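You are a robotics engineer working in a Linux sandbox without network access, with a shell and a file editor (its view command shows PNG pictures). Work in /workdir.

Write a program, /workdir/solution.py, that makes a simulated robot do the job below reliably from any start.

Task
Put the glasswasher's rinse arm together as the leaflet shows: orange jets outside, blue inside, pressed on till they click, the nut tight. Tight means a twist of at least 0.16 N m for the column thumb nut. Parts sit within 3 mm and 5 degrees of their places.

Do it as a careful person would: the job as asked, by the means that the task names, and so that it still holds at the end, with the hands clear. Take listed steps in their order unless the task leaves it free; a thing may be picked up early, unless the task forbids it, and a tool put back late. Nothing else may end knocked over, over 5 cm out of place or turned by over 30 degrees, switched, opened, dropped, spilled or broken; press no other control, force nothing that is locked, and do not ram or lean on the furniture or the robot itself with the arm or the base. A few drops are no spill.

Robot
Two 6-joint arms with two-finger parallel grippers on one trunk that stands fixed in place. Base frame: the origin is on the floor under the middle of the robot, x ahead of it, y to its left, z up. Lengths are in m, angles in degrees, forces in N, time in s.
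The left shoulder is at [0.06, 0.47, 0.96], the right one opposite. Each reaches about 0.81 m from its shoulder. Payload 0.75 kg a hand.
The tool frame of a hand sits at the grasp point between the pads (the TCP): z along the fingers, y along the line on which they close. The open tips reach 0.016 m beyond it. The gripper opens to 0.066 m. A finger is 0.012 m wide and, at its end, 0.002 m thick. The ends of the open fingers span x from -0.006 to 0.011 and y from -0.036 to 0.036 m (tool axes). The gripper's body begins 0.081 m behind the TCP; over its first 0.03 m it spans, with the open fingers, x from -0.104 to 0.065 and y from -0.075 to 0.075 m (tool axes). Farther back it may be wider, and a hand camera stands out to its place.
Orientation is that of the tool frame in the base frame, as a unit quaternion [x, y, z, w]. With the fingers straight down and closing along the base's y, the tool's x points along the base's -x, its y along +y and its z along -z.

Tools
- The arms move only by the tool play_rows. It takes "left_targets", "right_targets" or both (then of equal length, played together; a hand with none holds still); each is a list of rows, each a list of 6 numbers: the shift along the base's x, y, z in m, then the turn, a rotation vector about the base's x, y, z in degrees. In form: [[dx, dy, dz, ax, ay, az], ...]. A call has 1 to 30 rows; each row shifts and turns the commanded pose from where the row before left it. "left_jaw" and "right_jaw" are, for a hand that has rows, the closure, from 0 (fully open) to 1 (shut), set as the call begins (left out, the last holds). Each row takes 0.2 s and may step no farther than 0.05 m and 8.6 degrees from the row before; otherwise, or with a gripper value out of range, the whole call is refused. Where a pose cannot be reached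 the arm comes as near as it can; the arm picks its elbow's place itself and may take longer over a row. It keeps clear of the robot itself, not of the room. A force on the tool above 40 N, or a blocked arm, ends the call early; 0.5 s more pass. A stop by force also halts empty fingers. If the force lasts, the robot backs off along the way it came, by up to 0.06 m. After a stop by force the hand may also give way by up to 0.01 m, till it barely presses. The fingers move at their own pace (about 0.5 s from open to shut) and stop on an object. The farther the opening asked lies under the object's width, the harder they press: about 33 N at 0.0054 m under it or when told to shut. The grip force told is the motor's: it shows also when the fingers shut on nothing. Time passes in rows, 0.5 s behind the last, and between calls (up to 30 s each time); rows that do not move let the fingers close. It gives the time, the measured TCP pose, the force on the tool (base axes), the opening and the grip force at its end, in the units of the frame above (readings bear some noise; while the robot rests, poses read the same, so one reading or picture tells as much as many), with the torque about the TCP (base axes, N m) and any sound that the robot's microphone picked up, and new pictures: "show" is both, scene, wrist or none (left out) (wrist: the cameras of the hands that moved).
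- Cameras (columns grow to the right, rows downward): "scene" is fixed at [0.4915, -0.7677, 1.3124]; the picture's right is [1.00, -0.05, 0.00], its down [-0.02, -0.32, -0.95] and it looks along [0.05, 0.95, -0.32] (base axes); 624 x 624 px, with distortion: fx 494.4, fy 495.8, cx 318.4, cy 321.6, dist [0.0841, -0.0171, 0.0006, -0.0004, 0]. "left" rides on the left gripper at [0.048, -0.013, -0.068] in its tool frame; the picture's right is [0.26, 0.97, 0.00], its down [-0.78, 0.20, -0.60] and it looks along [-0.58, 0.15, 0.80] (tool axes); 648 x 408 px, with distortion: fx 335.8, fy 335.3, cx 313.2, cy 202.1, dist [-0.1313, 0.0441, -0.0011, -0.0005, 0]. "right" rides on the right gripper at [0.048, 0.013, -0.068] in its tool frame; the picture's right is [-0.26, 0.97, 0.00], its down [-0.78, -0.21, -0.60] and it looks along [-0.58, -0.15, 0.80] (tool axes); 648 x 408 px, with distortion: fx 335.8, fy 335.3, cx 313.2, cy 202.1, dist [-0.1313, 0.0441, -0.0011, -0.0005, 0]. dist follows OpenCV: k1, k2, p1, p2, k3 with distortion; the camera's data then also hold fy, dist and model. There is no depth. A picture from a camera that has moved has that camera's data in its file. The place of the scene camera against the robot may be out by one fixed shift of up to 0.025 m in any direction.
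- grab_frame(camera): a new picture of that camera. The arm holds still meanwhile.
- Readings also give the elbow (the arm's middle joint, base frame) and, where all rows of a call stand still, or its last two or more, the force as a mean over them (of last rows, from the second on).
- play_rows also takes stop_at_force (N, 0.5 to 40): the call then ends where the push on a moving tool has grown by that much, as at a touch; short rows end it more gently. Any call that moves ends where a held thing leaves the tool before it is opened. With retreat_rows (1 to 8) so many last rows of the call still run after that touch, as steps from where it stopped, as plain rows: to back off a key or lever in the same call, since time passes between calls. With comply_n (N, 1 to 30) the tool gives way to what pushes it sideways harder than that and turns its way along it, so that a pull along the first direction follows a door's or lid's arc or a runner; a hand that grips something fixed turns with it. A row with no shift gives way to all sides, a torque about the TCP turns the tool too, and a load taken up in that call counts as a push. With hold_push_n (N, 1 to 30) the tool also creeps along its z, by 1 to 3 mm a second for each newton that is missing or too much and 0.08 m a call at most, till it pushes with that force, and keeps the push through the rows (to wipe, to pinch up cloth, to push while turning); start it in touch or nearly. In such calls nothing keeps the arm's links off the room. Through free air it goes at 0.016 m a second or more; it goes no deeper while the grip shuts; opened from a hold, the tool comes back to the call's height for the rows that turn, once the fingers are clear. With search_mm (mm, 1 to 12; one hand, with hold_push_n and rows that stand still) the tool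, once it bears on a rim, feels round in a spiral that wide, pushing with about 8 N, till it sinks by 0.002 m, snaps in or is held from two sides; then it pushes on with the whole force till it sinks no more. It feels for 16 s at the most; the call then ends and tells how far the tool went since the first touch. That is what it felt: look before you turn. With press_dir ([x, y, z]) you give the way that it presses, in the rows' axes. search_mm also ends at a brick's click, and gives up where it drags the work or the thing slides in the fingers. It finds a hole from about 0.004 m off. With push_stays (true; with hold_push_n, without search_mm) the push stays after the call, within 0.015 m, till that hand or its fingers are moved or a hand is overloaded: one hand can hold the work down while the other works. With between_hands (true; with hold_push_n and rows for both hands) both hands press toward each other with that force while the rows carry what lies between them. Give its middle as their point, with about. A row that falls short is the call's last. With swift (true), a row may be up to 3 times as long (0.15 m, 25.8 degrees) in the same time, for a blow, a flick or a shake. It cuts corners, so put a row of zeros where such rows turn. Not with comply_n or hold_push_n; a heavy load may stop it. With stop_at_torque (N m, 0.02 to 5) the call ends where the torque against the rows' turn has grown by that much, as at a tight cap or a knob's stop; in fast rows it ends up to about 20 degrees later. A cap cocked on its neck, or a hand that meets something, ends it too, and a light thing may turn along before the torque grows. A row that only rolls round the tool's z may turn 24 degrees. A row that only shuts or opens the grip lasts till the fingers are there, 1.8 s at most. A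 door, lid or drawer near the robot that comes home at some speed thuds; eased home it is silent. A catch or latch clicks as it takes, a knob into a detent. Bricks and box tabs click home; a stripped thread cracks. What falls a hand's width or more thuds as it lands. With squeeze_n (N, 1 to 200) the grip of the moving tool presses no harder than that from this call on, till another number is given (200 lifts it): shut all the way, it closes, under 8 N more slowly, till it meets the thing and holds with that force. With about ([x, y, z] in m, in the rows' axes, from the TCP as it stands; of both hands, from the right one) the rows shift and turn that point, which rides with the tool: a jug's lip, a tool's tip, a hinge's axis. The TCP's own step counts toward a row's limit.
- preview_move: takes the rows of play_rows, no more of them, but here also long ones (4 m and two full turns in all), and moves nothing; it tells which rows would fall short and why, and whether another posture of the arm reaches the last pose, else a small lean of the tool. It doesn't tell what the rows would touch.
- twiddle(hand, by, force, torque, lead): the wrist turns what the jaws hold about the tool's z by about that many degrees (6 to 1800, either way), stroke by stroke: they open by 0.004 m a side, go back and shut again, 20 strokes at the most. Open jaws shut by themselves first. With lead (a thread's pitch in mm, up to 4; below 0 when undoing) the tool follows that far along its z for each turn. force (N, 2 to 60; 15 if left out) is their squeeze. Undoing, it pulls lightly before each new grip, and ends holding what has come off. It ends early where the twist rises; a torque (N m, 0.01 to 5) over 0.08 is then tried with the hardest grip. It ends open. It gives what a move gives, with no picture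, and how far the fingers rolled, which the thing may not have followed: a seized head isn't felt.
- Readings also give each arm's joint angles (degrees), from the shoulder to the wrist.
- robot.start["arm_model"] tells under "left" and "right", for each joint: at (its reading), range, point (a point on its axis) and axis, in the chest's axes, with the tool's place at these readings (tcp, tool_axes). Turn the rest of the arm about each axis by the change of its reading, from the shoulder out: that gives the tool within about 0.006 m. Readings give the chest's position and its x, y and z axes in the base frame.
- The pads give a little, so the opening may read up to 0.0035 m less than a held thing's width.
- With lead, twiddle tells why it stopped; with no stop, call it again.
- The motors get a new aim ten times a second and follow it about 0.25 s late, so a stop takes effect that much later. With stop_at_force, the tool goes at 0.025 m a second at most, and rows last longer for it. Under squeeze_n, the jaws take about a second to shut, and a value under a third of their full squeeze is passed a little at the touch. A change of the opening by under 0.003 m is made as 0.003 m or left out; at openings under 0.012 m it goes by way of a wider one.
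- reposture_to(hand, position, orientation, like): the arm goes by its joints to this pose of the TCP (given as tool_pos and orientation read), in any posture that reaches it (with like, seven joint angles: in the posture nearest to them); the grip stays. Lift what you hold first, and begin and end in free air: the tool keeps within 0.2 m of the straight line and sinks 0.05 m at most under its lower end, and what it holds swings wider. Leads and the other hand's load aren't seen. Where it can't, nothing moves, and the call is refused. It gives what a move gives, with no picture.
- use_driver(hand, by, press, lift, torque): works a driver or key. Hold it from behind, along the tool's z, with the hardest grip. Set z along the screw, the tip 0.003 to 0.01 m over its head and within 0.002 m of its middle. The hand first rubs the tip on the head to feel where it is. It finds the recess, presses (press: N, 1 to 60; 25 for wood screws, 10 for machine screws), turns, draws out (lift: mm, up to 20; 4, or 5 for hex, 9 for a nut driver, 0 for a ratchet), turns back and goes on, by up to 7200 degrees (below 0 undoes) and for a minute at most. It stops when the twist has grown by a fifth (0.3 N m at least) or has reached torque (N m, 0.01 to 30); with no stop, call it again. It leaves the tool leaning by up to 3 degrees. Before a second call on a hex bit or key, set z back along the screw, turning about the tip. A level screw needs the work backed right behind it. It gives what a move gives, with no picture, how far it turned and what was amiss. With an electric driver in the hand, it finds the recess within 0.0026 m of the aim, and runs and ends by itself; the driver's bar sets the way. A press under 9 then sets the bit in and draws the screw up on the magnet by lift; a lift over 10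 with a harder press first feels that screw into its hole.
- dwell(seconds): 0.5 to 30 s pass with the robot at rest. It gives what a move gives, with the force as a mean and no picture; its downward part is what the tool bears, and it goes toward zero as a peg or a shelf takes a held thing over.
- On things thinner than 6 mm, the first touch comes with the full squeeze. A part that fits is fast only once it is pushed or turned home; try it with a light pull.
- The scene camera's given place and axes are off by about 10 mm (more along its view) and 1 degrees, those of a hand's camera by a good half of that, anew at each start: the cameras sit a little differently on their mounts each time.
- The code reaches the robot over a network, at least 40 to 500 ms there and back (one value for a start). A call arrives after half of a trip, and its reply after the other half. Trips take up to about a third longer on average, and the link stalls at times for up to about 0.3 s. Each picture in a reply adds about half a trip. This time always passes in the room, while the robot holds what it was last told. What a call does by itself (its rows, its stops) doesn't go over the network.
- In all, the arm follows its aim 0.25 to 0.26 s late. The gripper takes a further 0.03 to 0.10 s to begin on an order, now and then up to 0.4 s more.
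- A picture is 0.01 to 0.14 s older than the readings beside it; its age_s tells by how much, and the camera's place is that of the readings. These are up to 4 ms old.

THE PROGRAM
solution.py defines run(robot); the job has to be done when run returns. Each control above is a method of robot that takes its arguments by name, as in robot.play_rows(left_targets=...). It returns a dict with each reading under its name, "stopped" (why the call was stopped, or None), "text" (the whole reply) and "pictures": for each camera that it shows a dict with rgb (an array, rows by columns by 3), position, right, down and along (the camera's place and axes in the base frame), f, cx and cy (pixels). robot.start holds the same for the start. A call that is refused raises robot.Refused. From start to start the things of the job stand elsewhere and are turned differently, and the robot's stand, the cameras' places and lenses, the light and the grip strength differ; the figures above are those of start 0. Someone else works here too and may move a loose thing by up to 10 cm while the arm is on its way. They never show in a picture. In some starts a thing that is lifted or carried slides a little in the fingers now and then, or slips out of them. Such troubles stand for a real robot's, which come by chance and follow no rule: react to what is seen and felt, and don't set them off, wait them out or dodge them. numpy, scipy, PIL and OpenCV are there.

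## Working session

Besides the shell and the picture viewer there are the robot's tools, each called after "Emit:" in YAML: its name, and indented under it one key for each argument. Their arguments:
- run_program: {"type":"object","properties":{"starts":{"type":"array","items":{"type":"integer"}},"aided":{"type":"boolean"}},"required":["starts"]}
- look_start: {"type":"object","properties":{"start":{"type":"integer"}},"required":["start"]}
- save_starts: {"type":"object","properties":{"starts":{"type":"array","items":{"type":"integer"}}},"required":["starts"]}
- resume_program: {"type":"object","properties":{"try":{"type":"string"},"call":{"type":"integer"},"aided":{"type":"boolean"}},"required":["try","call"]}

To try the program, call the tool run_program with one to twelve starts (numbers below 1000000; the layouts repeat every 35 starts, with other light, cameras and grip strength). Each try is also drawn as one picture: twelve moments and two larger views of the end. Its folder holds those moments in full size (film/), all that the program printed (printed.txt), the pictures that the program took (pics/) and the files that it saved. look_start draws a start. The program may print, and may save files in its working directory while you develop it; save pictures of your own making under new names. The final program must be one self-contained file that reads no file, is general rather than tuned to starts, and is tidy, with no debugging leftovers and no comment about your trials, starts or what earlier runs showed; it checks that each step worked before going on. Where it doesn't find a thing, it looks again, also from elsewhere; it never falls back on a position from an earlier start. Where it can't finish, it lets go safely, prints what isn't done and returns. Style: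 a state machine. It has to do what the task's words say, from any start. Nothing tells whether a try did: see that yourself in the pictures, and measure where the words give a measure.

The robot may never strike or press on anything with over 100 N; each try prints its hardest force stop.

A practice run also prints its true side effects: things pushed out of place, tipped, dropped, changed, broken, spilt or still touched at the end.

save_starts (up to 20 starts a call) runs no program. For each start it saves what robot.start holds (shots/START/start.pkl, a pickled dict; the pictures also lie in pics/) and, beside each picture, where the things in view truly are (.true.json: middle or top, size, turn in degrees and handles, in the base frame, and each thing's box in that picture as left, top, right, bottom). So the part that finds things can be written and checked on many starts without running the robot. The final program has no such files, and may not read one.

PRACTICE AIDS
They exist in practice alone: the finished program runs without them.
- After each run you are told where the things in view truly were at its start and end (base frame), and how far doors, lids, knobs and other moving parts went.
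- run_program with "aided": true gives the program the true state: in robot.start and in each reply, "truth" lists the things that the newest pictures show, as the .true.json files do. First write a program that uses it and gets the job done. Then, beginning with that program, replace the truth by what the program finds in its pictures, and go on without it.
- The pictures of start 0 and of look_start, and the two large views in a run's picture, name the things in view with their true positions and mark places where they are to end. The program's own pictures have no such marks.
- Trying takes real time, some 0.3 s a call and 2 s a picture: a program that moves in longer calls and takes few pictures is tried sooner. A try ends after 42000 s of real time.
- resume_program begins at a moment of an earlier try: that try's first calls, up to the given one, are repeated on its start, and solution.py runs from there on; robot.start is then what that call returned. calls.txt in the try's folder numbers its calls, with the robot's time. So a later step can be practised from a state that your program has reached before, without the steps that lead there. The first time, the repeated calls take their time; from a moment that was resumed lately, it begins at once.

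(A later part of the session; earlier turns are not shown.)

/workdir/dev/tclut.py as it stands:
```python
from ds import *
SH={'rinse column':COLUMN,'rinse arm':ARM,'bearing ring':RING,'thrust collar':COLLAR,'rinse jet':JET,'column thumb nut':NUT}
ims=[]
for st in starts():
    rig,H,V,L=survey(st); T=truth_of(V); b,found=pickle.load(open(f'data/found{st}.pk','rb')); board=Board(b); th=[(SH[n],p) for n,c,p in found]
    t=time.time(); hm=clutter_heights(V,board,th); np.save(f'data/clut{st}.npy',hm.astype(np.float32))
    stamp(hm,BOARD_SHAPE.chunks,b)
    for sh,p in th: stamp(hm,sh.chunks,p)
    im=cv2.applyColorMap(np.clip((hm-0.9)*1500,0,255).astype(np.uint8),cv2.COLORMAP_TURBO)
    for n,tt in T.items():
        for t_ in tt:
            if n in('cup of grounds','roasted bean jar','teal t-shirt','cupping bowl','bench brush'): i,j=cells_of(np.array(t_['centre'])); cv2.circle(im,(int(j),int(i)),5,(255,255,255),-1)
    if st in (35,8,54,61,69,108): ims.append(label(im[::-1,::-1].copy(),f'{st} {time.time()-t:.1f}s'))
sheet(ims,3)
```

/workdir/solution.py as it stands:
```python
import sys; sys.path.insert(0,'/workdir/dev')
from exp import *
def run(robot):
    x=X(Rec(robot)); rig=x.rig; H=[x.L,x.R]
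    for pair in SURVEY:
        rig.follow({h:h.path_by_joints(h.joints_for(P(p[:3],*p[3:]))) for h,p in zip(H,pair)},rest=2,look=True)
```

Emit:
run_program:
  starts: [18,20,22,23,24,25,28,30,31,33]
  aided: true

```text
start 18: the program ran to its end; ended at 23 s after 8 calls; force stops 0; side effects: none; picture: runs/019_start18/film.png
truly, at the start (base frame, m): rinse column middle [0.379, 0.124, 0.96], turned 163.0 degrees; bearing ring middle [0.36, 0.39, 0.918], turned 143.0 degrees; rinse arm middle [0.57, 0.182, 0.925], turned 94.0 degrees; thrust collar middle [0.573, -0.038, 0.917], turned 23.0 degrees; rinse jet middle [0.382, -0.185, 0.908], turned -65.0 degrees; rinse jet middle [0.417, 0.285, 0.92], turned -163.0 degrees; rinse jet middle [0.499, -0.027, 0.92], turned -158.0 degrees; rinse jet middle [0.498, 0.395, 0.92], turned 159.0 degrees; column thumb nut middle [0.385, -0.042, 0.919], turned -54.0 degrees; rinse parts board middle [0.47, 0.14, 0.909], turned -90.0 degrees
truly, at the end (base frame, m): rinse column middle [0.379, 0.124, 0.96], turned 163.0 degrees; bearing ring middle [0.36, 0.39, 0.918], turned 143.0 degrees; rinse arm middle [0.57, 0.182, 0.925], turned 94.0 degrees; thrust collar middle [0.573, -0.038, 0.917], turned 23.0 degrees; rinse jet middle [0.382, -0.185, 0.908], turned -65.0 degrees; rinse jet middle [0.417, 0.285, 0.92], turned -163.0 degrees; rinse jet middle [0.499, -0.027, 0.92], turned -158.0 degrees; column thumb nut middle [0.385, -0.042, 0.919], turned -54.0 degrees; rinse parts board middle [0.47, 0.14, 0.909], turned -90.0 degrees; roasted bean jar middle [0.71, 0.2, 0.95], turned -90.0 degrees; cup of grounds middle [0.67, 0.33, 0.933], turned -90.0 degrees; bench brush middle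 [0.55, 0.52, 0.907], turned -82.0 degrees
truly, parts that move: grinder crank turns from 0 (shut) to 360 (open) degrees: -0 at the start, -0 to -0 on the way, -0 at the end; print key slides from 0 (shut) to 3 (open) mm: -0 at the start, -0 to -0 on the way, -0 at the end

start 20: the program ran to its end; ended at 22 s after 8 calls; force stops 0; side effects: none; picture: runs/019_start20/film.png
truly, at the start (base frame, m): rinse column middle [0.422, 0.038, 0.96], turned -90.0 degrees; bearing ring middle [0.523, 0.261, 0.918], turned -158.0 degrees; rinse arm middle [0.585, 0.189, 0.925], turned -92.0 degrees; thrust collar middle [0.411, -0.068, 0.917], turned -41.0 degrees; rinse jet middle [0.476, -0.112, 0.92], turned 174.0 degrees; rinse jet middle [0.407, -0.143, 0.92], turned -67.0 degrees; column thumb nut middle [0.373, -0.23, 0.919], turned 85.0 degrees; folded teal t-shirt middle [0.386, 0.766, 0.952], turned -90.0 degrees; folded teal t-shirt middle [0.392, 0.76, 0.931], turned -89.0 degrees; teal t-shirt middle [0.398, 0.484, 0.932], its own corners (two of the hem, then the upper outer ends) [[0.319, 0.479, 0.901], [0.391, 0.489, 0.901], [0.448, 0.386, 0.901], [0.343, 0.561, 0.901]], the middle of its top edge [0.482, 0.462, 0.905], 20% lying open; folded teal t-shirt middle [0.395, 0.764, 0.91], turned -91.0 degrees; rinse parts board middle [0.462, 0.037, 0.909], turned -90.0 degrees; cupping bowl middle [0.58, 0.61, 0.931], turned -90.0 degrees; cupping bowl middle [0.58, 0.715, 0.931], turned -90.0 degrees; bench brush middle [0.55, 0.42, 0.907], turned -82.0 degrees
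truly, at the end (base frame, m): rinse column middle [0.422, 0.038, 0.96], turned -90.0 degrees; bearing ring middle [0.523, 0.261, 0.918], turned -158.0 degrees; rinse arm middle [0.585, 0.189, 0.925], turned -92.0 degrees; thrust collar middle [0.411, -0.068, 0.917], turned -41.0 degrees; rinse jet middle [0.476, -0.112, 0.92], turned 174.0 degrees; rinse jet middle [0.444, 0.188, 0.92], turned -54.0 degrees; rinse jet middle [0.407, -0.143, 0.92], turned -67.0 degrees; rinse jet middle [0.37, 0.3, 0.92], turned 150.0 degrees; column thumb nut middle [0.373, -0.23, 0.919], turned 85.0 degrees; rinse parts board middle [0.462, 0.037, 0.909], turned -90.0 degrees; cup of grounds middle [0.67, 0.23, 0.933], turned -90.0 degrees; bench brush middle [0.55, 0.42, 0.907], turned -82.0 degrees; roasted bean jar middle [0.71, 0.1, 0.95], turned -90.0 degrees; teal t-shirt middle [0.398, 0.484, 0.932], its own corners (two of the hem, then the upper outer ends) [[0.319, 0.479, 0.901], [0.391, 0.489, 0.901], [0.448, 0.386, 0.901], [0.343, 0.561, 0.901]], the middle of its top edge [0.482, 0.462, 0.905], 20% lying open
truly, parts that move: grinder crank turns from 0 (shut) to 360 (open) degrees: -0 at the start, -0 to -0 on the way, -0 at the end; print key slides from 0 (shut) to 3 (open) mm: -0 at the start, -0 to -0 on the way, -0 at the end; label printer cover turns from 0 (shut) to 95 (open) degrees: -0 at the start, -0 to -0 on the way, -0 at the end

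start 22: the program ran to its end; ended at 27 s after 8 calls; force stops 0; side effects: none; picture: runs/019_start22/film.png
truly, at the start (base frame, m): rinse column middle [0.48, 0.14, 0.96], turned -90.0 degrees; bearing ring middle [0.501, 0.368, 0.918], turned -26.0 degrees; rinse arm middle [0.62, 0.173, 0.925], turned 92.0 degrees; thrust collar middle [0.541, 0.033, 0.917], turned 45.0 degrees; rinse jet middle [0.524, -0.175, 0.908], turned -141.0 degrees; rinse jet middle [0.543, 0.282, 0.92], turned -119.0 degrees; rinse jet middle [0.414, -0.107, 0.92], turned 75.0 degrees; column thumb nut middle [0.461, -0.141, 0.919], turned 119.0 degrees; rinse parts board middle [0.52, 0.14, 0.909], turned -90.0 degrees
truly, at the end (base frame, m): rinse column middle [0.48, 0.14, 0.96], turned -90.0 degrees; bearing ring middle [0.501, 0.368, 0.918], turned -26.0 degrees; rinse arm middle [0.62, 0.173, 0.925], turned 92.0 degrees; thrust collar middle [0.541, 0.033, 0.917], turned 45.0 degrees; rinse jet middle [0.524, -0.175, 0.908], turned -141.0 degrees; rinse jet middle [0.543, 0.282, 0.92], turned -119.0 degrees; rinse jet middle [0.414, -0.107, 0.92], turned 75.0 degrees; rinse jet middle [0.417, 0.403, 0.92], turned -62.0 degrees; column thumb nut middle [0.461, -0.141, 0.919], turned 119.0 degrees; rinse parts board middle [0.52, 0.14, 0.909], turned -90.0 degrees; roasted bean jar middle [0.76, 0.2, 0.95], turned -90.0 degrees; cup of grounds middle [0.72, 0.33, 0.933], turned -90.0 degrees
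truly, parts that move: print key slides from 0 (shut) to 3 (open) mm: -0 at the start, -0 to -0 on the way, -0 at the end

start 23: the program ran to its end; ended at 26 s after 8 calls; force stops 0; side effects: none; picture: runs/019_start23/film.png
truly, at the start (base frame, m): rinse column middle [0.353, 0.191, 0.96], turned -60.0 degrees; rinse arm middle [0.559, 0.282, 0.925], turned -87.0 degrees; thrust collar middle [0.332, 0.037, 0.911], turned -14.0 degrees; rinse jet middle [0.449, 0.035, 0.92], turned -148.0 degrees; rinse jet middle [0.403, 0.371, 0.92], turned 128.0 degrees; rinse jet middle [0.489, -0.019, 0.92], turned -107.0 degrees; rinse jet middle [0.491, 0.178, 0.92], turned 132.0 degrees; column thumb nut middle [0.503, -0.121, 0.907], turned 70.0 degrees; rinse parts board middle [0.47, 0.19, 0.909], turned -90.0 degrees
truly, at the end (base frame, m): rinse column middle [0.353, 0.191, 0.96], turned -60.0 degrees; bearing ring middle [0.463, 0.434, 0.918], turned -84.0 degrees; rinse arm middle [0.559, 0.282, 0.925], turned -87.0 degrees; thrust collar middle [0.332, 0.037, 0.911], turned -14.0 degrees; rinse jet middle [0.449, 0.035, 0.92], turned -148.0 degrees; rinse jet middle [0.403, 0.371, 0.92], turned 128.0 degrees; rinse jet middle [0.489, -0.019, 0.92], turned -107.0 degrees; rinse jet middle [0.491, 0.178, 0.92], turned 132.0 degrees; column thumb nut middle [0.503, -0.121, 0.907], turned 70.0 degrees; rinse parts board middle [0.47, 0.19, 0.909], turned -90.0 degrees; roasted bean jar middle [0.71, 0.25, 0.95], turned -90.0 degrees; cup of grounds middle [0.67, 0.38, 0.933], turned -90.0 degrees
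truly, parts that move: grinder crank turns from 0 (shut) to 360 (open) degrees: -0 at the start, -0 to -0 on the way, -0 at the end; print key slides from 0 (shut) to 3 (open) mm: -0 at the start, -0 to -0 on the way, -0 at the end

start 24: the program ran to its end; ended at 24 s after 8 calls; force stops 0; side effects: none; picture: runs/019_start24/film.png
truly, at the start (base frame, m): rinse column middle [0.344, 0.237, 0.96], turned 103.0 degrees; bearing ring middle [0.448, 0.476, 0.918], turned -130.0 degrees; rinse arm middle [0.578, 0.278, 0.925], turned -89.0 degrees; thrust collar middle [0.473, 0.121, 0.917], turned 115.0 degrees; rinse jet middle [0.464, -0.008, 0.92], turned 152.0 degrees; rinse jet middle [0.478, 0.377, 0.92], turned 146.0 degrees; rinse jet middle [0.384, 0.107, 0.92], turned -134.0 degrees; rinse jet middle [0.508, 0.481, 0.92], turned -102.0 degrees; column thumb nut middle [0.456, -0.061, 0.91], turned -113.0 degrees; rinse parts board middle [0.47, 0.24, 0.909], turned -90.0 degrees; sample pouch middle [0.62, -0.58, 0.906]
truly, at the end (base frame, m): rinse column middle [0.344, 0.237, 0.96], turned 103.0 degrees; bearing ring middle [0.448, 0.476, 0.918], turned -130.0 degrees; rinse arm middle [0.578, 0.278, 0.925], turned -89.0 degrees; thrust collar middle [0.473, 0.121, 0.917], turned 115.0 degrees; rinse jet middle [0.464, -0.008, 0.92], turned 152.0 degrees; rinse jet middle [0.478, 0.377, 0.92], turned 146.0 degrees; rinse jet middle [0.384, 0.107, 0.92], turned -134.0 degrees; rinse jet middle [0.508, 0.481, 0.92], turned -102.0 degrees; column thumb nut middle [0.456, -0.061, 0.91], turned -113.0 degrees; rinse parts board middle [0.47, 0.24, 0.909], turned -90.0 degrees; roasted bean jar middle [0.71,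 0.3, 0.95], turned -90.0 degrees; sample pouch middle [0.62, -0.58, 0.906]; cup of grounds middle [0.67, 0.43, 0.933], turned -90.0 degrees
truly, parts that move: print key slides from 0 (shut) to 3 (open) mm: -0 at the start, -0 to -0 on the way, -0 at the end

start 25: the program ran to its end; ended at 27 s after 8 calls; force stops 0; side effects: none; picture: runs/019_start25/film.png
truly, at the start (base frame, m): rinse column middle [0.429, 0.033, 0.96], turned -85.0 degrees; bearing ring middle [0.451, 0.33, 0.918], turned -175.0 degrees; rinse arm middle [0.593, 0.078, 0.925], turned -94.0 degrees; thrust collar middle [0.579, -0.182, 0.917], turned -106.0 degrees; rinse jet middle [0.474, -0.138, 0.92], turned 162.0 degrees; rinse jet middle [0.499, 0.185, 0.92], turned 172.0 degrees; rinse jet middle [0.368, -0.122, 0.92], turned 135.0 degrees; rinse jet middle [0.467, 0.287, 0.92], turned 114.0 degrees; column thumb nut middle [0.412, -0.172, 0.919], turned -50.0 degrees; rinse parts board middle [0.48, 0.072, 0.909], turned -88.0 degrees
truly, at the end (base frame, m): rinse column middle [0.429, 0.033, 0.96], turned -85.0 degrees; bearing ring middle [0.451, 0.33, 0.918], turned -175.0 degrees; rinse arm middle [0.593, 0.078, 0.925], turned -94.0 degrees; thrust collar middle [0.579, -0.182, 0.917], turned -106.0 degrees; rinse jet middle [0.474, -0.138, 0.92], turned 162.0 degrees; rinse jet middle [0.499, 0.185, 0.92], turned 172.0 degrees; rinse jet middle [0.368, -0.122, 0.92], turned 135.0 degrees; rinse jet middle [0.467, 0.287, 0.92], turned 114.0 degrees; column thumb nut middle [0.412, -0.172, 0.919], turned -50.0 degrees; rinse parts board middle [0.48, 0.072, 0.909], turned -88.0 degrees; cup of grounds middle [0.67, 0.28, 0.933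], turned -90.0 degrees; roasted bean jar middle [0.71, 0.15, 0.95], turned -90.0 degrees; bench brush middle [0.55, 0.47, 0.907], turned -82.0 degrees; teal t-shirt middle [0.398, 0.534, 0.932], its own corners (two of the hem, then the upper outer ends) [[0.319, 0.529, 0.901], [0.391, 0.539, 0.901], [0.448, 0.436, 0.901], [0.343, 0.611, 0.901]], the middle of its top edge [0.482, 0.512, 0.905], 20% lying open
truly, parts that move: grinder crank turns from 0 (shut) to 360 (open) degrees: -0 at the start, -0 to -0 on the way, -0 at the end; print key slides from 0 (shut) to 3 (open) mm: -0 at the start, -0 to -0 on the way, -0 at the end; label printer cover turns from 0 (shut) to 95 (open) degrees: -0 at the start, -0 to -0 on the way, -0 at the end

start 28: the program ran to its end; ended at 25 s after 8 calls; force stops 0; side effects: none; picture: runs/019_start28/film.png
truly, at the start (base frame, m): rinse column middle [0.387, 0.142, 0.96], turned 103.0 degrees; rinse arm middle [0.589, 0.123, 0.925], turned -89.0 degrees; thrust collar middle [0.501, 0.162, 0.917], turned -42.0 degrees; rinse jet middle [0.447, -0.01, 0.92], turned -76.0 degrees; rinse jet middle [0.455, 0.284, 0.92], turned 62.0 degrees; rinse jet middle [0.357, -0.012, 0.92], turned 10.0 degrees; rinse jet middle [0.519, 0.265, 0.92], turned 1.0 degrees; column thumb nut middle [0.361, -0.097, 0.919], turned 52.0 degrees; rinse parts board middle [0.47, 0.14, 0.909], turned -90.0 degrees
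truly, at the end (base frame, m): rinse column middle [0.387, 0.142, 0.96], turned 103.0 degrees; bearing ring middle [0.399, 0.305, 0.918], turned 108.0 degrees; rinse arm middle [0.589, 0.123, 0.925], turned -89.0 degrees; thrust collar middle [0.501, 0.162, 0.917], turned -42.0 degrees; rinse jet middle [0.447, -0.01, 0.92], turned -76.0 degrees; rinse jet middle [0.357, -0.012, 0.92], turned 10.0 degrees; rinse jet middle [0.519, 0.265, 0.92], turned 1.0 degrees; column thumb nut middle [0.361, -0.097, 0.919], turned 52.0 degrees; rinse parts board middle [0.47, 0.14, 0.909], turned -90.0 degrees; roasted bean jar middle [0.71, 0.2, 0.95], turned -90.0 degrees; cup of grounds middle [0.67, 0.33, 0.933], turned -90.0 degrees; bench brush middle [0.55, 0.52, 0.907], turned -82.0 degrees
truly, parts that move: grinder crank turns from 0 (shut) to 360 (open) degrees: -0 at the start, -0 to -0 on the way, -0 at the end; print key slides from 0 (shut) to 3 (open) mm: -0 at the start, -0 to -0 on the way, -0 at the end

start 30: the program ran to its end; ended at 24 s after 8 calls; force stops 0; side effects: none; picture: runs/019_start30/film.png
truly, at the start (base frame, m): rinse column middle [0.415, 0.117, 0.96], turned -64.0 degrees; bearing ring middle [0.4, 0.265, 0.918], turned -90.0 degrees; rinse arm middle [0.548, 0.14, 0.925], turned -90.0 degrees; thrust collar middle [0.606, 0.023, 0.912], turned -103.0 degrees; rinse jet middle [0.52, -0.097, 0.92], turned 141.0 degrees; rinse jet middle [0.485, 0.298, 0.92], turned 133.0 degrees; rinse jet middle [0.392, -0.148, 0.92], turned -123.0 degrees; rinse jet middle [0.366, 0.358, 0.92], turned -69.0 degrees; column thumb nut middle [0.453, -0.178, 0.907], turned -21.0 degrees; rinse parts board middle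 [0.47, 0.14, 0.909], turned -90.0 degrees
truly, at the end (base frame, m): rinse column middle [0.415, 0.117, 0.96], turned -64.0 degrees; bearing ring middle [0.4, 0.265, 0.918], turned -90.0 degrees; rinse arm middle [0.548, 0.14, 0.925], turned -90.0 degrees; thrust collar middle [0.606, 0.023, 0.912], turned -103.0 degrees; rinse jet middle [0.52, -0.097, 0.92], turned 141.0 degrees; rinse jet middle [0.485, 0.298, 0.92], turned 133.0 degrees; rinse jet middle [0.392, -0.148, 0.92], turned -123.0 degrees; rinse jet middle [0.366, 0.358, 0.92], turned -69.0 degrees; column thumb nut middle [0.453, -0.178, 0.907], turned -21.0 degrees; rinse parts board middle [0.47, 0.14, 0.909], turned -90.0 degrees; roasted bean jar middle [0.71, 0.2, 0.95], turned -90.0 degrees; cup of grounds middle [0.67, 0.33, 0.933], turned -90.0 degrees; bench brush middle [0.55, 0.52, 0.907], turned -82.0 degrees
truly, parts that move: grinder crank turns from 0 (shut) to 360 (open) degrees: -0 at the start, -0 to -0 on the way, -0 at the end; print key slides from 0 (shut) to 3 (open) mm: -0 at the start, -0 to -0 on the way, -0 at the end

start 31: the program ran to its end; ended at 23 s after 8 calls; force stops 0; side effects: none; picture: runs/019_start31/film.png
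truly, at the start (base frame, m): rinse column middle [0.38, 0.15, 0.96], turned 180.0 degrees; bearing ring middle [0.337, 0.352, 0.915], turned 52.0 degrees; rinse arm middle [0.548, 0.14, 0.925], turned -90.0 degrees; thrust collar middle [0.608, 0.082, 0.911], turned -61.0 degrees; rinse jet middle [0.449, -0.195, 0.908], turned 64.0 degrees; rinse jet middle [0.483, 0.296, 0.92], turned -154.0 degrees; rinse jet middle [0.505, -0.169, 0.908], turned -36.0 degrees; rinse jet middle [0.591, 0.256, 0.92], turned -96.0 degrees; column thumb nut middle [0.518, -0.109, 0.919], turned -122.0 degrees; teal t-shirt middle [0.398, 0.584, 0.932], its own corners (two of the hem, then the upper outer ends) [[0.319, 0.579, 0.901], [0.391, 0.589, 0.901], [0.448, 0.486, 0.901], [0.343, 0.661, 0.901]], the middle of its top edge [0.482, 0.562, 0.905], 20% lying open; folded teal t-shirt middle [0.386, 0.866, 0.952], turned -90.0 degrees; folded teal t-shirt middle [0.392, 0.86, 0.931], turned -89.0 degrees; folded teal t-shirt middle [0.395, 0.864, 0.91], turned -91.0 degrees; cupping bowl middle [0.58, 0.71, 0.931], turned -90.0 degrees; bench brush middle [0.55, 0.52, 0.907], turned -82.0 degrees; cupping bowl middle [0.58, 0.815, 0.931], turned -90.0 degrees
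truly, at the end (base frame, m): rinse column middle [0.38, 0.15, 0.96], turned 180.0 degrees; bearing ring middle [0.337, 0.352, 0.915], turned 52.0 degrees; rinse arm middle [0.548, 0.14, 0.925], turned -90.0 degrees; thrust collar middle [0.608, 0.082, 0.911], turned -61.0 degrees; rinse jet middle [0.449, -0.195, 0.908], turned 64.0 degrees; rinse jet middle [0.483, 0.296, 0.92], turned -154.0 degrees; rinse jet middle [0.505, -0.169, 0.908], turned -36.0 degrees; rinse jet middle [0.591, 0.256, 0.92], turned -96.0 degrees; column thumb nut middle [0.518, -0.109, 0.919], turned -122.0 degrees; rinse parts board middle [0.47, 0.14, 0.909], turned -90.0 degrees; roasted bean jar middle [0.71, 0.2, 0.95], turned -90.0 degrees; cup of grounds middle [0.67, 0.33, 0.933], turned -90.0 degrees; bench brush middle [0.55, 0.52, 0.907], turned -82.0 degrees
truly, parts that move: grinder crank turns from 0 (shut) to 360 (open) degrees: -0 at the start, -0 to -0 on the way, -0 at the end; print key slides from 0 (shut) to 3 (open) mm: -0 at the start, -0 to -0 on the way, -0 at the end; label printer cover turns from 0 (shut) to 95 (open) degrees: -0 at the start, -0 to -0 on the way, -0 at the end

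start 33: the program ran to its end; ended at 23 s after 8 calls; force stops 0; side effects: none; picture: runs/019_start33/film.png
truly, at the start (base frame, m): rinse column middle [0.43, 0.14, 0.96], turned -90.0 degrees; bearing ring middle [0.543, 0.372, 0.918], turned 24.0 degrees; rinse arm middle [0.548, 0.14, 0.925], turned -90.0 degrees; thrust collar middle [0.332, -0.069, 0.911], turned 129.0 degrees; rinse jet middle [0.352, -0.005, 0.92], turned 158.0 degrees; rinse jet middle [0.463, 0.255, 0.92], turned 161.0 degrees; rinse jet middle [0.426, -0.054, 0.92], turned -128.0 degrees; rinse jet middle [0.486, 0.386, 0.92], turned 129.0 degrees; column thumb nut middle [0.531, -0.08, 0.919], turned 172.0 degrees; rinse parts board middle [0.47, 0.14, 0.909], turned -90.0 degrees; cup of grounds middle [0.67, 0.33, 0.933], turned -90.0 degrees; roasted bean jar middle [0.71, 0.2, 0.95], turned -90.0 degrees
truly, at the end (base frame, m): rinse column middle [0.43, 0.14, 0.96], turned -90.0 degrees; bearing ring middle [0.543, 0.372, 0.918], turned 24.0 degrees; rinse arm middle [0.548, 0.14, 0.925], turned -90.0 degrees; thrust collar middle [0.332, -0.069, 0.911], turned 129.0 degrees; rinse jet middle [0.352, -0.005, 0.92], turned 158.0 degrees; rinse jet middle [0.426, -0.054, 0.92], turned -128.0 degrees; rinse jet middle [0.486, 0.386, 0.92], turned 129.0 degrees; column thumb nut middle [0.531, -0.08, 0.919], turned 172.0 degrees; rinse parts board middle [0.47, 0.14, 0.909], turned -90.0 degrees; roasted bean jar middle [0.71, 0.2, 0.95], turned -90.0 degrees; cup of grounds middle [0.67, 0.33, 0.933], turned -90.0 degrees; bench brush middle [0.55, 0.52, 0.907], turned -82.0 degrees
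truly, parts that move: grinder crank turns from 0 (shut) to 360 (open) degrees: -0 at the start, -0 to -0 on the way, -0 at the end; print key slides from 0 (shut) to 3 (open) mm: -0 at the start, -0 to -0 on the way, -0 at the end
```

```bash
cd /workdir && ls runs | tail -25 && (nohup sh -c 'python dev/ds.py runs/018_start* runs/019_start* && python dev/tfind.py 2 4 6 7 9 10 13 14 16 52 18 20 22 23 24 25 28 30 31 33 && python dev/tclut.py' > /tmp/ds.log 2>&1 &) ; sleep 2; cat /tmp/ds.log
```

```text
017_start61
017_start64
017_start69
017_start71
017_start8
018_start10
018_start13
018_start14
018_start16
018_start2
018_start4
018_start52
018_start6
018_start7
018_start9
019_start18
019_start20
019_start22
019_start23
019_start24
019_start25
019_start28
019_start30
019_start31
019_start33
```

```bash
cd /workdir && cat /tmp/ds.log; ls runs | head -30; ls runs/013_* | head -40; ls runs/016_* | head -20
```

```text
runs/018_start10 (1.1749949845394856, 2047) 13.1
runs/018_start13 (1.067085074616841, 1636) 12.5
runs/018_start14 (1.446659579159759, 997) 14.9
runs/018_start16 (1.0414854298865515, 949) 14.5
runs/018_start2 (0.9522306368544954, 1333) 14.6
runs/018_start4 (1.3526737701858689, 735) 14.0
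runs/018_start52 (1.091988242523204, 1006) 11.3
runs/018_start6 (1.0021205391392716, 1114) 12.9
runs/018_start7 (1.5233420456673175, 533) 12.8
runs/018_start9 (1.1305468945105464, 1624) 13.9
runs/019_start18 (1.3955435180423372, 782) 12.0
runs/019_start20 (1.4333982784081731, 740) 12.4
002_start1
004_start0
005_start0
005_start17
005_start5
006_start3
006_start5
007_start3
008_start3
009_start3
010_start3
011_start11
011_start3
011_start38
011_start46
011_start73
012_start11
012_start3
012_start38
012_start46
012_start73
013_start3
014_start108
014_start143
014_start178
014_start3
014_start38
014_start73
015_start11
016_start11
calls.txt
film
film.png
fit002held.png
fit003held.png
fit004held.png
fit005held.png
fit006held.png
fit007held.png
fit008held.png
log.pkl
log.txt
pics
printed.txt
solution.py
calls.txt
ck_six.pkl
film
film.png
fit001nut.png
fit003nut.png
fit012nut.png
fit022nut.png
fit029nut.png
fit035nut.png
fit045nut.png
fit052nut.png
log.pkl
log.txt
pics
printed.txt
solution.py
```

```bash
cd /workdir && cat runs/013_start3/solution.py; echo ------; cat runs/013_start3/log.txt | cut -c1-150 | head -60; echo ------; cat runs/016_start11/solution.py
```

```text
import sys; sys.path.insert(0,'/workdir/dev')
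from exp import *
def run(robot):
    x,tag=begin(robot); rig=x.rig; L,R=x.L,x.R; robot=rig.robot
    A=x.A; rel=x.rel; inward=-A[:3,0]
    c0=L.command.copy(); rig.play({L:[c0+push_cmd(L,[0,0,-6],rel[:3,3])]},rest=2,look=True); x.after(L,L.pose,True); x.tr('arm','jet','column'); T=L.pose
    for F in (12,16,20,24,28,32,36):
        rig.play({L:[c0+push_cmd(L,-F*UP+inward*max(0,F-10)*0.6,rel[:3,3])]},rest=2,look=True); log('F',F); v=x.after(L,T,True); x.held(L,JET,rel,v); x.tr('arm','jet','column'); x.txt()
        if 'click' in rig.reply['text'] or rig.reply['stopped'] or max(t['tilt'] for t in rig.reply['truth'] if t['name'] in('rinse arm','rinse column'))>6: break
    log(rig.reply['text'])
    rig.play({L:[c0]},rest=2,look=True); x.after(L,T,True); x.tr('arm','jet','column')
    rig.play({L:[c0+push_cmd(L,[0,0,12],rel[:3,3])]},rest=2,look=True); x.after(L,T,True); x.tr('arm','jet','column');  rig.play({L:[c0]},rest=2)
    x.jaw(L,0.03,look=True); x.line(L,shifted(L.pose,[0,0,0.04]),look=True); x.tr('arm','jet','column')
------
1 126.9 l [419.1 276.0 1000.4] e [0.0 0.0 0.0 0.0 0.0 0.0] F [-2 -0 2] w 14.6 32  
     TRUTH rinse column [0.43, 0.14, 0.96] -90.0 0 [0.912, 1.009]
     TRUTH rinse arm [0.43, 0.14, 0.974] -84.0 1 [0.958, 0.99]
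     TRUTH rinse jet [0.379, -0.131, 0.92] -96.0 90 [0.91, 0.93]
     TRUTH rinse jet [0.501, -0.174, 0.908] -166.0 90 [0.9, 0.916]
     TRUTH rinse jet [0.417, 0.265, 0.994] 75.0 3 [0.983, 1.004]
F 12
2 128.2 l [415.7 275.0 992.6] e [-3.4 -1.0 -7.8 1.0 0.8 -0.8] F [3 -2 5] w 14.6 33  
     fit held [415.6 264.5 987.4] [1.1 -2.2 57.2] 0.56 21 [0.3 0.2 1.8 1.2 1.0 1.1]
     in hand [5.0 -0.1 10.6] [37.3 -0.4 -43.5] change [0.1 0.0 -0.3 -0.1 -0.4 -0.1]
     TRUTH rinse column [0.43, 0.14, 0.96] -90.0 0 [0.912, 1.009]
     TRUTH rinse arm [0.43, 0.14, 0.974] -83.0 2 [0.954, 0.994]
     TRUTH rinse jet [0.379, -0.131, 0.92] -96.0 90 [0.91, 0.93]
     TRUTH rinse jet [0.501, -0.174, 0.908] -166.0 90 [0.9, 0.916]
     TRUTH rinse jet [0.414, 0.264, 0.986] 74.0 4 [0.975, 0.996]
     TEXT []
F 16
3 129.4 l [415.6 275.0 990.7] e [-3.6 -1.0 -9.7 1.1 1.0 -0.8] F [1 -0 8] w 14.6 33  
     fit held [415.4 264.5 985.5] [1.3 -2.1 57.2] 0.55 21 [0.3 0.2 1.8 1.1 1.0 1.1]
     in hand [5.0 -0.1 10.6] [37.2 -0.4 -43.6] change [0.1 0.0 -0.2 -0.1 -0.2 -0.1]
     TRUTH rinse column [0.43, 0.14, 0.96] -90.0 0 [0.912, 1.009]
     TRUTH rinse arm [0.43, 0.14, 0.974] -82.0 3 [0.953, 0.995]
     TRUTH rinse jet [0.379, -0.131, 0.92] -96.0 90 [0.91, 0.93]
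     TRUTH rinse jet [0.501, -0.174, 0.908] -166.0 90 [0.9, 0.916]
     TRUTH rinse jet [0.413, 0.264, 0.984] 74.0 4 [0.973, 0.994]
     TEXT []
F 20
4 130.7 l [415.1 274.9 989.8] e [-4.0 -1.0 -10.5 1.0 1.1 -0.7] F [3 -0 13] w 14.6 33  
     fit held [414.9 264.4 984.6] [1.4 -1.9 57.3] 0.54 21 [0.3 0.2 1.8 1.1 1.0 1.1]
     in hand [5.0 -0.1 10.7] [37.1 -0.2 -43.7] change [0.1 -0.0 -0.1 0.0 -0.1 0.0]
     TRUTH rinse column [0.43, 0.14, 0.96] -90.0 0 [0.912, 1.009]
     TRUTH rinse arm [0.43, 0.14, 0.974] -82.0 3 [0.953, 0.995]
     TRUTH rinse jet [0.379, -0.131, 0.92] -96.0 90 [0.91, 0.93]
     TRUTH rinse jet [0.501, -0.174, 0.908] -166.0 90 [0.9, 0.916]
     TRUTH rinse jet [0.413, 0.264, 0.983] 74.0 4 [0.972, 0.993]
     TEXT []
F 24
5 132.0 l [415.0 274.9 989.1] e [-4.1 -1.1 -11.2 1.1 1.3 -0.6] F [-1 2 16] w 14.6 33  
     fit held [414.9 264.4 983.9] [1.6 -2.0 57.2] 0.56 21 [0.3 0.2 1.8 1.1 1.0 1.1]
     in hand [5.0 -0.1 10.6] [37.1 -0.3 -43.7] change [0.1 -0.0 -0.2 -0.0 -0.1 -0.0]
     TRUTH rinse column [0.43, 0.14, 0.96] -90.0 0 [0.912, 1.009]
     TRUTH rinse arm [0.43, 0.14, 0.974] -82.0 3 [0.952, 0.996]
     TRUTH rinse jet [0.379, -0.131, 0.92] -96.0 90 [0.91, 0.93]
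     TRUTH rinse jet [0.501, -0.174, 0.908] -166.0 90 [0.9, 0.916]
     TRUTH rinse jet [0.413, 0.264, 0.982] 74.0 4 [0.972, 0.993]
     TEXT []
F 28
6 133.3 l [415.2 275.3 988.5] e [-3.9 -0.7 -11.9 1.1 1.4 -0.5] F [-2 2 20] w 14.6 33  
     fit held [415.1 264.8 983.2] [1.7 -1.9 57.2] 0.5 21 [0.3 0.3 1.8 1.1 1.0 1.1]
     in hand [5.0 -0.1 10.6] [37.1 -0.3 -43.7] change [0.1 0.0 -0.2 -0.0 -0.1 -0.0]
     TRUTH rinse column [0.43, 0.14, 0.961] -90.0 0 [0.912, 1.009]
     TRUTH rinse arm [0.43, 0.14, 0.974] -82.0 4 [0.951, 0.998]
     TRUTH rinse jet [0.379, -0.131, 0.92] -96.0 90 [0.91, 0.93]
     TRUTH rinse jet [0.501, -0.174, 0.908] -166.0 90 [0.9, 0.916]
     TRUTH rinse jet [0.413, 0.264, 0.982] 74.0 4 [0.971, 0.992]
     TEXT []
F 32
7 134.6 l [415.5 278.3 985.5] e [-3.6 2.3 -14.9 1.2 1.8 -0.3] F [1 4 25] w 14.6 33  
     fit held [415.4 267.7 979.9] [2.1 -0.1 57.3] 0.56 23 [0.3 0.2 1.8 1.1 1.0 1.1]
     in hand [4.9 -0.1 10.9] [35.6 -0.3 -44.9] change [-0.0 -0.0 0.1 -0.1 1.8 -0.1]
------
import sys; sys.path.insert(0,'/workdir/dev')
from exp import *
def run(robot):
    x,tag=begin(robot); rig=x.rig; L,R=x.L,x.R; robot=rig.robot; C=x.C
    def roll(to,step=20,**o):
        c=L.command.copy(); n=max(1,math.ceil(abs(to*DEG-c[5])/(step*DEG))); cs=[np.r_[c[:5],a] for a in np.linspace(c[5],to*DEG,n+1)[1:]]
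        return rig.play({L:cs},**o)
    def rep(tag):
        r=rig.reply; x.after(L,L.pose,'pictures' in r and bool(r['pictures'])); log('   ',tag,'q6',round(math.degrees(L.q[5]),1),'cmd',round(math.degrees(L.command[5]),1),'tau6',round(L.torques[5],3)); x.tr('nut','column')
    def grip(N,sq,push):
        x.jaw(L,0.042,rest=2); roll(-160,step=22,rest=1,look=True); rep('back')
        N=x.fit(NUT,N,x.views[-1],freedom(0.001,rise=0.003),0,tag='nut')
        yaw=math.degrees(heading(-L.pose[:3,0])); G=P(N[:3,3]+[0,0,0.005],yaw,0); x.settle(L,G,0.001)
        x.jaw(L,0,rest=5,squeeze_n=sq); c0=L.command.copy()
        rig.play({L:[c0+push_cmd(L,[0,0,-push],np.zeros(3))]},rest=1); rep('grip'); return N,c0
    if tag=='pretw':
        N=x.fit(NUT,shifted(C,[0,0,0.1035]),x.jaw(L,0.045,look=True),FL,tag='nut')
        for k in range(6):
            N,c0=grip(N,15,4); roll(160,step=22,rest=1,look=True); rep('turned'); d=c0-L.command; d[5]=0; rig.play({L:[L.command+d]})
        x.N=N; x.ck('six')
    N,c0=grip(x.N,200,10); n=0
    for i in range(110):
        roll(math.degrees(L.command[5])+(6 if n==0 else 1.5),rest=2,look=n>0); rep('more')
        if L.torques[5]<-0.12 or n: n+=1
        if n>22 or L.torques[5]<-0.55 or L.opening<0.026 or L.command[5]>160*DEG: break
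    x.jaw(L,0.042,look=True); rep('open')
```

```bash
cd /workdir && cat runs/014_start108/solution.py; grep -h -B3 -A1 snap runs/014_*/log.txt | cut -c1-140 | head -60; echo; cut -c1-150 runs/016_start11/log.txt | tail -45
```

```text
import sys; sys.path.insert(0,'/workdir/dev')
from exp import *
def run(robot):
    x,tag=begin(robot); rig=x.rig; L,R=x.L,x.R; robot=rig.robot; k=startno()//35
    A=x.tpose('rinse arm'); A[2,3]=BOARD
    if A[1,0]<0: A=A@frame(rot_z(math.pi))
    v=x.go(L,P([0.52,0.27,1.03],-60,15),look=True); A=x.fit(ARM,A,v,freedom(0.004,rise=0.002,turn=0.03),tag='arm')
    x.go(L,P([0.40,0.36,1.08],-95,20),look=True)
    J=jet_pose(near_jet(x,[0.433,0.347])); yaw=math.degrees(heading(-J[:3,2]))
    v=x.go(L,grasp(J[:3,3]+[0,0,0.03],yaw,25,[3,0,12]),look=True); J=x.fit(JET,jet_pose(near_jet(x,J[:3,3])),v,freedom(0.004,rise=0.002,turn=0.1),tag='jet'); yaw=math.degrees(heading(-J[:3,2]))
    G=grasp(J[:3,3]+[0,0,0.0],yaw,48,[5,0,10]); x.jaw(L,0.036)
    v=x.line(L,shifted(G,[0,0,0.012]),look=True); J=x.fit(JET,J,v,freedom(0.004,rise=0.001,turn=0.1),tag='jet'); yaw=math.degrees(heading(-J[:3,2])); G=grasp(J[:3,3],yaw,48,[5,0,10])
    x.line(L,G,speed=0.02); x.settle(L,G,0.0012,2); rel=inverse(L.pose)@J; rel[1,3]=0; rel[:3,:3]=turn_onto(rel[:3,2],rel[:3,2]*[1,0,1])@rel[:3,:3]; v=x.jaw(L,0,look=True,rest=5); x.held(L,JET,rel,v)
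    v=x.line(L,shifted(G,[0,0.03,0.14]),look=True); x.held(L,JET,rel,v); x.tr('jet')
    rel=inverse(v.tool)@x.fit(JET,v.tool@rel,v,np.kron(np.eye(2),v.tool[:3,:3])*[.001,.0005,.001,.001,.001,.001],0,tag='held2')
    yw=130; S=0.125
    v=x.go(L,upright(rel,yw,-42,carry(A,[S,0,0.1])),look=True)
    v=x.line(L,upright(rel,yw,-42,carry(A,[S,0,0.045])+0.02*level(yw*DEG)),look=True); x.tr('arm','jet')
    A=x.fit(ARM,A,v,freedom(0.003,rise=0.002,turn=0.005),others=[(JET,v.tool@rel)],tag='arm')
    for d in [(0,0),(1.5,0),(-1.5,0),(0,1.5),(0,-1.5),(2,2),(-2,2),(2,-2),(-2,-2)]:
        T=lambda z:upright(rel,yw,-42,carry(A,[S+d[0]*MM,d[1]*MM,z+0.01]))
        x.line(L,T(0.032)); x.settle(L,T(0.032),0.0006)
        x.line(L,T(0.026),speed=0.015); c0=L.command.copy(); rig.play({L:[c0+push_cmd(L,[0,0,-8],rel[:3,3])]},rest=2,look=True); x.after(L,T(0.018),True); x.tr('arm','jet')
        z=near_jet(x,T(0)[:3,3])['centre'][2]; log('TRY',d,z)
        if z<0.943: break
    else: return
    T=L.pose; point=rel[:3,3]
    if k%2:
        rig.play({L:[c0]},rest=1); x.jaw(L,0.03); x.line(L,shifted(L.pose,[0,0,0.025]),look=True); x.tr('jet')
        top=carry(A,[S,0,0.038]); point=np.array([3.4,0,15.7])*MM; T=grasp(top,-20,15,point/MM)
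        x.go(L,shifted(T,[0,0,0.03])); x.jaw(L,0.0); x.line(L,shifted(T,[0,0,0.006])); x.settle(L,shifted(T,[0,0,0.006])); x.line(L,T,speed=0.015,look=True); c0=L.command.copy()
    for F in range(9,46,3):
        rig.play({L:[c0+push_cmd(L,-F*UP,point)]},rest=2,look=True); log('F',F,rig.reply['left_mean force'] if 'left_mean force' in rig.reply else ''); v=x.after(L,T,True); x.tr('jet')
        if rig.reply.get('heard') or rig.reply['stopped']: break
    rig.play({L:[c0]},rest=2,look=True); x.after(L,T,True); x.tr('arm','jet')
    x.jaw(L,0.03,look=True); x.line(L,shifted(L.pose,[0,0,0.04]),look=True); x.tr('arm','jet')
32 82.6 l [544.1 286.8 972.0] e [0.1 0.8 0.6 0.0 0.0 -0.1] F [2 -1 4] w 0.0 23  
33 84.2 l [545.0 286.4 968.6] e [0.9 0.4 3.2 -0.1 -0.3 -0.2] F [3 -1 10] w 0.0 22  
F 9 [3.55, -0.79, 21.68]
34 85.5 l [544.5 286.4 967.1] e [0.5 0.4 1.7 -0.1 -0.3 0.3] F [3 -1 22] w 0.0 22  {'heard': 'snap'}
     TRUTH rinse jet [0.379, -0.131, 0.92] -96.0 90 [0.91, 0.93]
--
     TRUTH rinse jet [0.501, -0.174, 0.908] -166.0 90 [0.9, 0.916]
     TRUTH rinse jet [0.54, 0.286, 0.941] 116.0 0 [0.931, 0.951]
F 15 [2.0, -0.35, 20.57]
28 71.8 l [535.6 293.7 944.2] e [0.2 -0.0 -1.1 -0.1 0.0 0.0] F [2 -0 21] w 14.7 33  {'heard': 'snap'}
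     TRUTH rinse jet [0.501, -0.174, 0.908] -166.0 90 [0.9, 0.916]
--
37 95.2 l [543.2 286.1 972.3] e [0.0 -0.2 0.6 0.1 0.1 -0.1] F [-12 4 -3] w 0.0 23  
38 97.0 l [544.5 285.7 968.5] e [1.3 -0.6 2.8 -0.3 -0.6 0.1] F [8 -2 12] w 0.0 23  
F 9 [2.27, -1.24, 19.68]
39 98.5 l [543.7 286.0 967.3] e [0.5 -0.3 1.6 -0.3 -0.4 0.1] F [1 -0 20] w 0.0 24  {'heard': 'snap'}
     TRUTH rinse jet [0.379, -0.131, 0.92] -96.0 90 [0.91, 0.93]
--
20 63.2 l [536.5 293.0 957.0] e [-1.0 -0.0 0.4 0.1 0.1 0.1] F [-11 2 0] w 14.6 34  
21 64.2 l [538.0 292.9 956.7] e [0.5 -0.1 0.1 0.1 -0.1 0.2] F [-11 2 -1] w 14.6 33  
22 65.4 l [538.7 293.3 952.3] e [1.3 0.3 1.8 0.1 -0.4 -0.1] F [1 0 3] w 14.6 34  
23 66.6 l [537.4 293.9 947.0] e [-0.0 0.9 4.5 0.2 0.1 -0.1] F [3 -2 14] w 14.6 33  {'heard': 'snap'}
     TRUTH rinse arm [0.556, 0.161, 0.925] -84.0 0 [0.912, 0.939]
--
42 86.0 l [535.3 293.6 957.9] e [0.2 0.8 0.9 0.4 -0.3 -0.4] F [-11 2 1] w 14.5 33  
43 86.9 l [536.3 293.7 957.9] e [1.1 1.0 0.9 -0.0 -0.1 0.3] F [-6 1 2] w 14.5 33  
44 88.1 l [534.0 293.1 949.6] e [-1.2 0.3 -1.4 0.1 0.1 0.1] F [-2 0 2] w 14.5 33  
45 89.3 l [534.1 293.3 947.0] e [-1.1 0.6 4.0 0.2 0.5 0.2] F [-2 0 11] w 14.5 34  {'heard': 'snap'}
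     TRUTH rinse arm [0.555, 0.161, 0.925] -83.0 0 [0.912, 0.939]
--
     TRUTH rinse jet [0.501, -0.174, 0.908] -166.0 90 [0.9, 0.916]
     TRUTH rinse jet [0.542, 0.285, 0.941] 115.0 1 [0.931, 0.951]
F 12 [5.11, -1.5, 17.93]
28 72.0 l [536.2 294.2 947.4] e [-0.2 0.1 -1.0 -0.1 0.0 0.2] F [4 -1 19] w 14.7 24  {'heard': 'snap'}
     TRUTH rinse jet [0.379, -0.131, 0.92] -96.0 90 [0.91, 0.93]

106 348.0 l [393.3 110.5 1007.9] e [0.0 0.0 0.0 0.0 0.0 0.0] F [7 -8 18] w 28.0 33  
    more q6 91.3 cmd 93.5 tau6 -0.322
     TRUTH rinse column [0.388, 0.108, 0.96] -2.0 0 [0.912, 1.009]
     TRUTH column thumb nut [0.388, 0.108, 1.004] 56.0 0 [0.997, 1.012]
107 349.4 l [393.1 110.6 1008.0] e [0.0 0.0 0.0 0.0 0.0 0.0] F [-7 7 8] w 28.0 33  
    more q6 92.7 cmd 95.0 tau6 -0.3
     TRUTH rinse column [0.388, 0.108, 0.96] -2.0 0 [0.912, 1.009]
     TRUTH column thumb nut [0.388, 0.108, 1.004] 54.0 0 [0.997, 1.012]
108 350.7 l [393.2 110.6 1007.8] e [0.0 0.0 0.0 0.0 0.0 0.0] F [8 -8 18] w 28.0 33  
    more q6 94.5 cmd 96.5 tau6 -0.321
     TRUTH rinse column [0.388, 0.108, 0.96] -2.0 0 [0.912, 1.009]
     TRUTH column thumb nut [0.388, 0.108, 1.004] 53.0 0 [0.997, 1.012]
109 352.2 l [393.1 110.6 1007.8] e [0.0 0.0 0.0 0.0 0.0 0.0] F [-7 7 8] w 28.0 33  
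    more q6 95.7 cmd 98.0 tau6 -0.309
     TRUTH rinse column [0.388, 0.108, 0.96] -2.0 0 [0.912, 1.009]
     TRUTH column thumb nut [0.388, 0.108, 1.004] 52.0 0 [0.997, 1.012]
110 353.5 l [393.2 110.6 1007.8] e [0.0 0.0 0.0 0.0 0.0 0.0] F [-3 2 11] w 28.0 33  
    more q6 97.0 cmd 99.5 tau6 -0.33
     TRUTH rinse column [0.388, 0.108, 0.96] -2.0 0 [0.912, 1.009]
     TRUTH column thumb nut [0.388, 0.108, 1.004] 51.0 0 [0.997, 1.012]
111 354.9 l [393.2 110.5 1007.6] e [0.0 0.0 0.0 0.0 0.0 0.0] F [-8 8 7] w 28.0 34  
    more q6 99.0 cmd 101.0 tau6 -0.393
     TRUTH rinse column [0.388, 0.108, 0.96] -2.0 0 [0.912, 1.009]
     TRUTH column thumb nut [0.388, 0.108, 1.004] 49.0 0 [0.997, 1.012]
112 356.3 l [393.2 110.5 1007.6] e [0.0 0.0 0.0 0.0 0.0 0.0] F [-6 6 8] w 28.0 33  
    more q6 100.1 cmd 102.5 tau6 -0.337
     TRUTH rinse column [0.388, 0.108, 0.96] -2.0 0 [0.912, 1.009]
     TRUTH column thumb nut [0.388, 0.108, 1.004] 48.0 0 [0.997, 1.012]
113 357.7 l [393.2 110.5 1007.7] e [0.0 0.0 0.0 0.0 0.0 0.0] F [5 -6 16] w 28.0 33  
    more q6 101.9 cmd 104.0 tau6 -0.361
     TRUTH rinse column [0.388, 0.108, 0.96] -2.0 0 [0.912, 1.009]
     TRUTH column thumb nut [0.388, 0.108, 1.004] 46.0 0 [0.997, 1.012]
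114 359.1 l [393.1 110.8 1007.3] e [0.0 0.0 0.0 0.0 0.0 0.0] F [9 -10 17] w 28.0 33  
    more q6 102.9 cmd 105.5 tau6 -0.452
     TRUTH rinse column [0.388, 0.108, 0.96] -2.0 0 [0.912, 1.009]
     TRUTH column thumb nut [0.388, 0.108, 1.004] 46.0 0 [0.997, 1.012]
115 360.4 l [393.2 110.9 1007.1] e [0.0 0.0 0.0 0.0 0.0 0.0] F [9 -10 18] w 28.2 32  
    more q6 104.1 cmd 107.0 tau6 -0.481
     TRUTH rinse column [0.388, 0.108, 0.96] -2.0 0 [0.912, 1.009]
     TRUTH column thumb nut [0.388, 0.108, 1.004] 46.0 0 [0.997, 1.012]
116 362.4 l [393.0 110.8 1007.2] e [0.0 0.0 0.0 0.0 0.0 0.0] F [-6 7 -5] w 42.2 0  
116 362.4 l [393.0 110.8 1007.2] e [0.0 0.0 0.0 0.0 0.0 0.0] F [-6 7 -5] w 42.2 0  
    open q6 104.0 cmd 103.9 tau6 0.022
     TRUTH rinse column [0.388, 0.108, 0.96] -2.0 0 [0.912, 1.009]
     TRUTH column thumb nut [0.388, 0.108, 1.004] 46.0 0 [0.997, 1.012]
```

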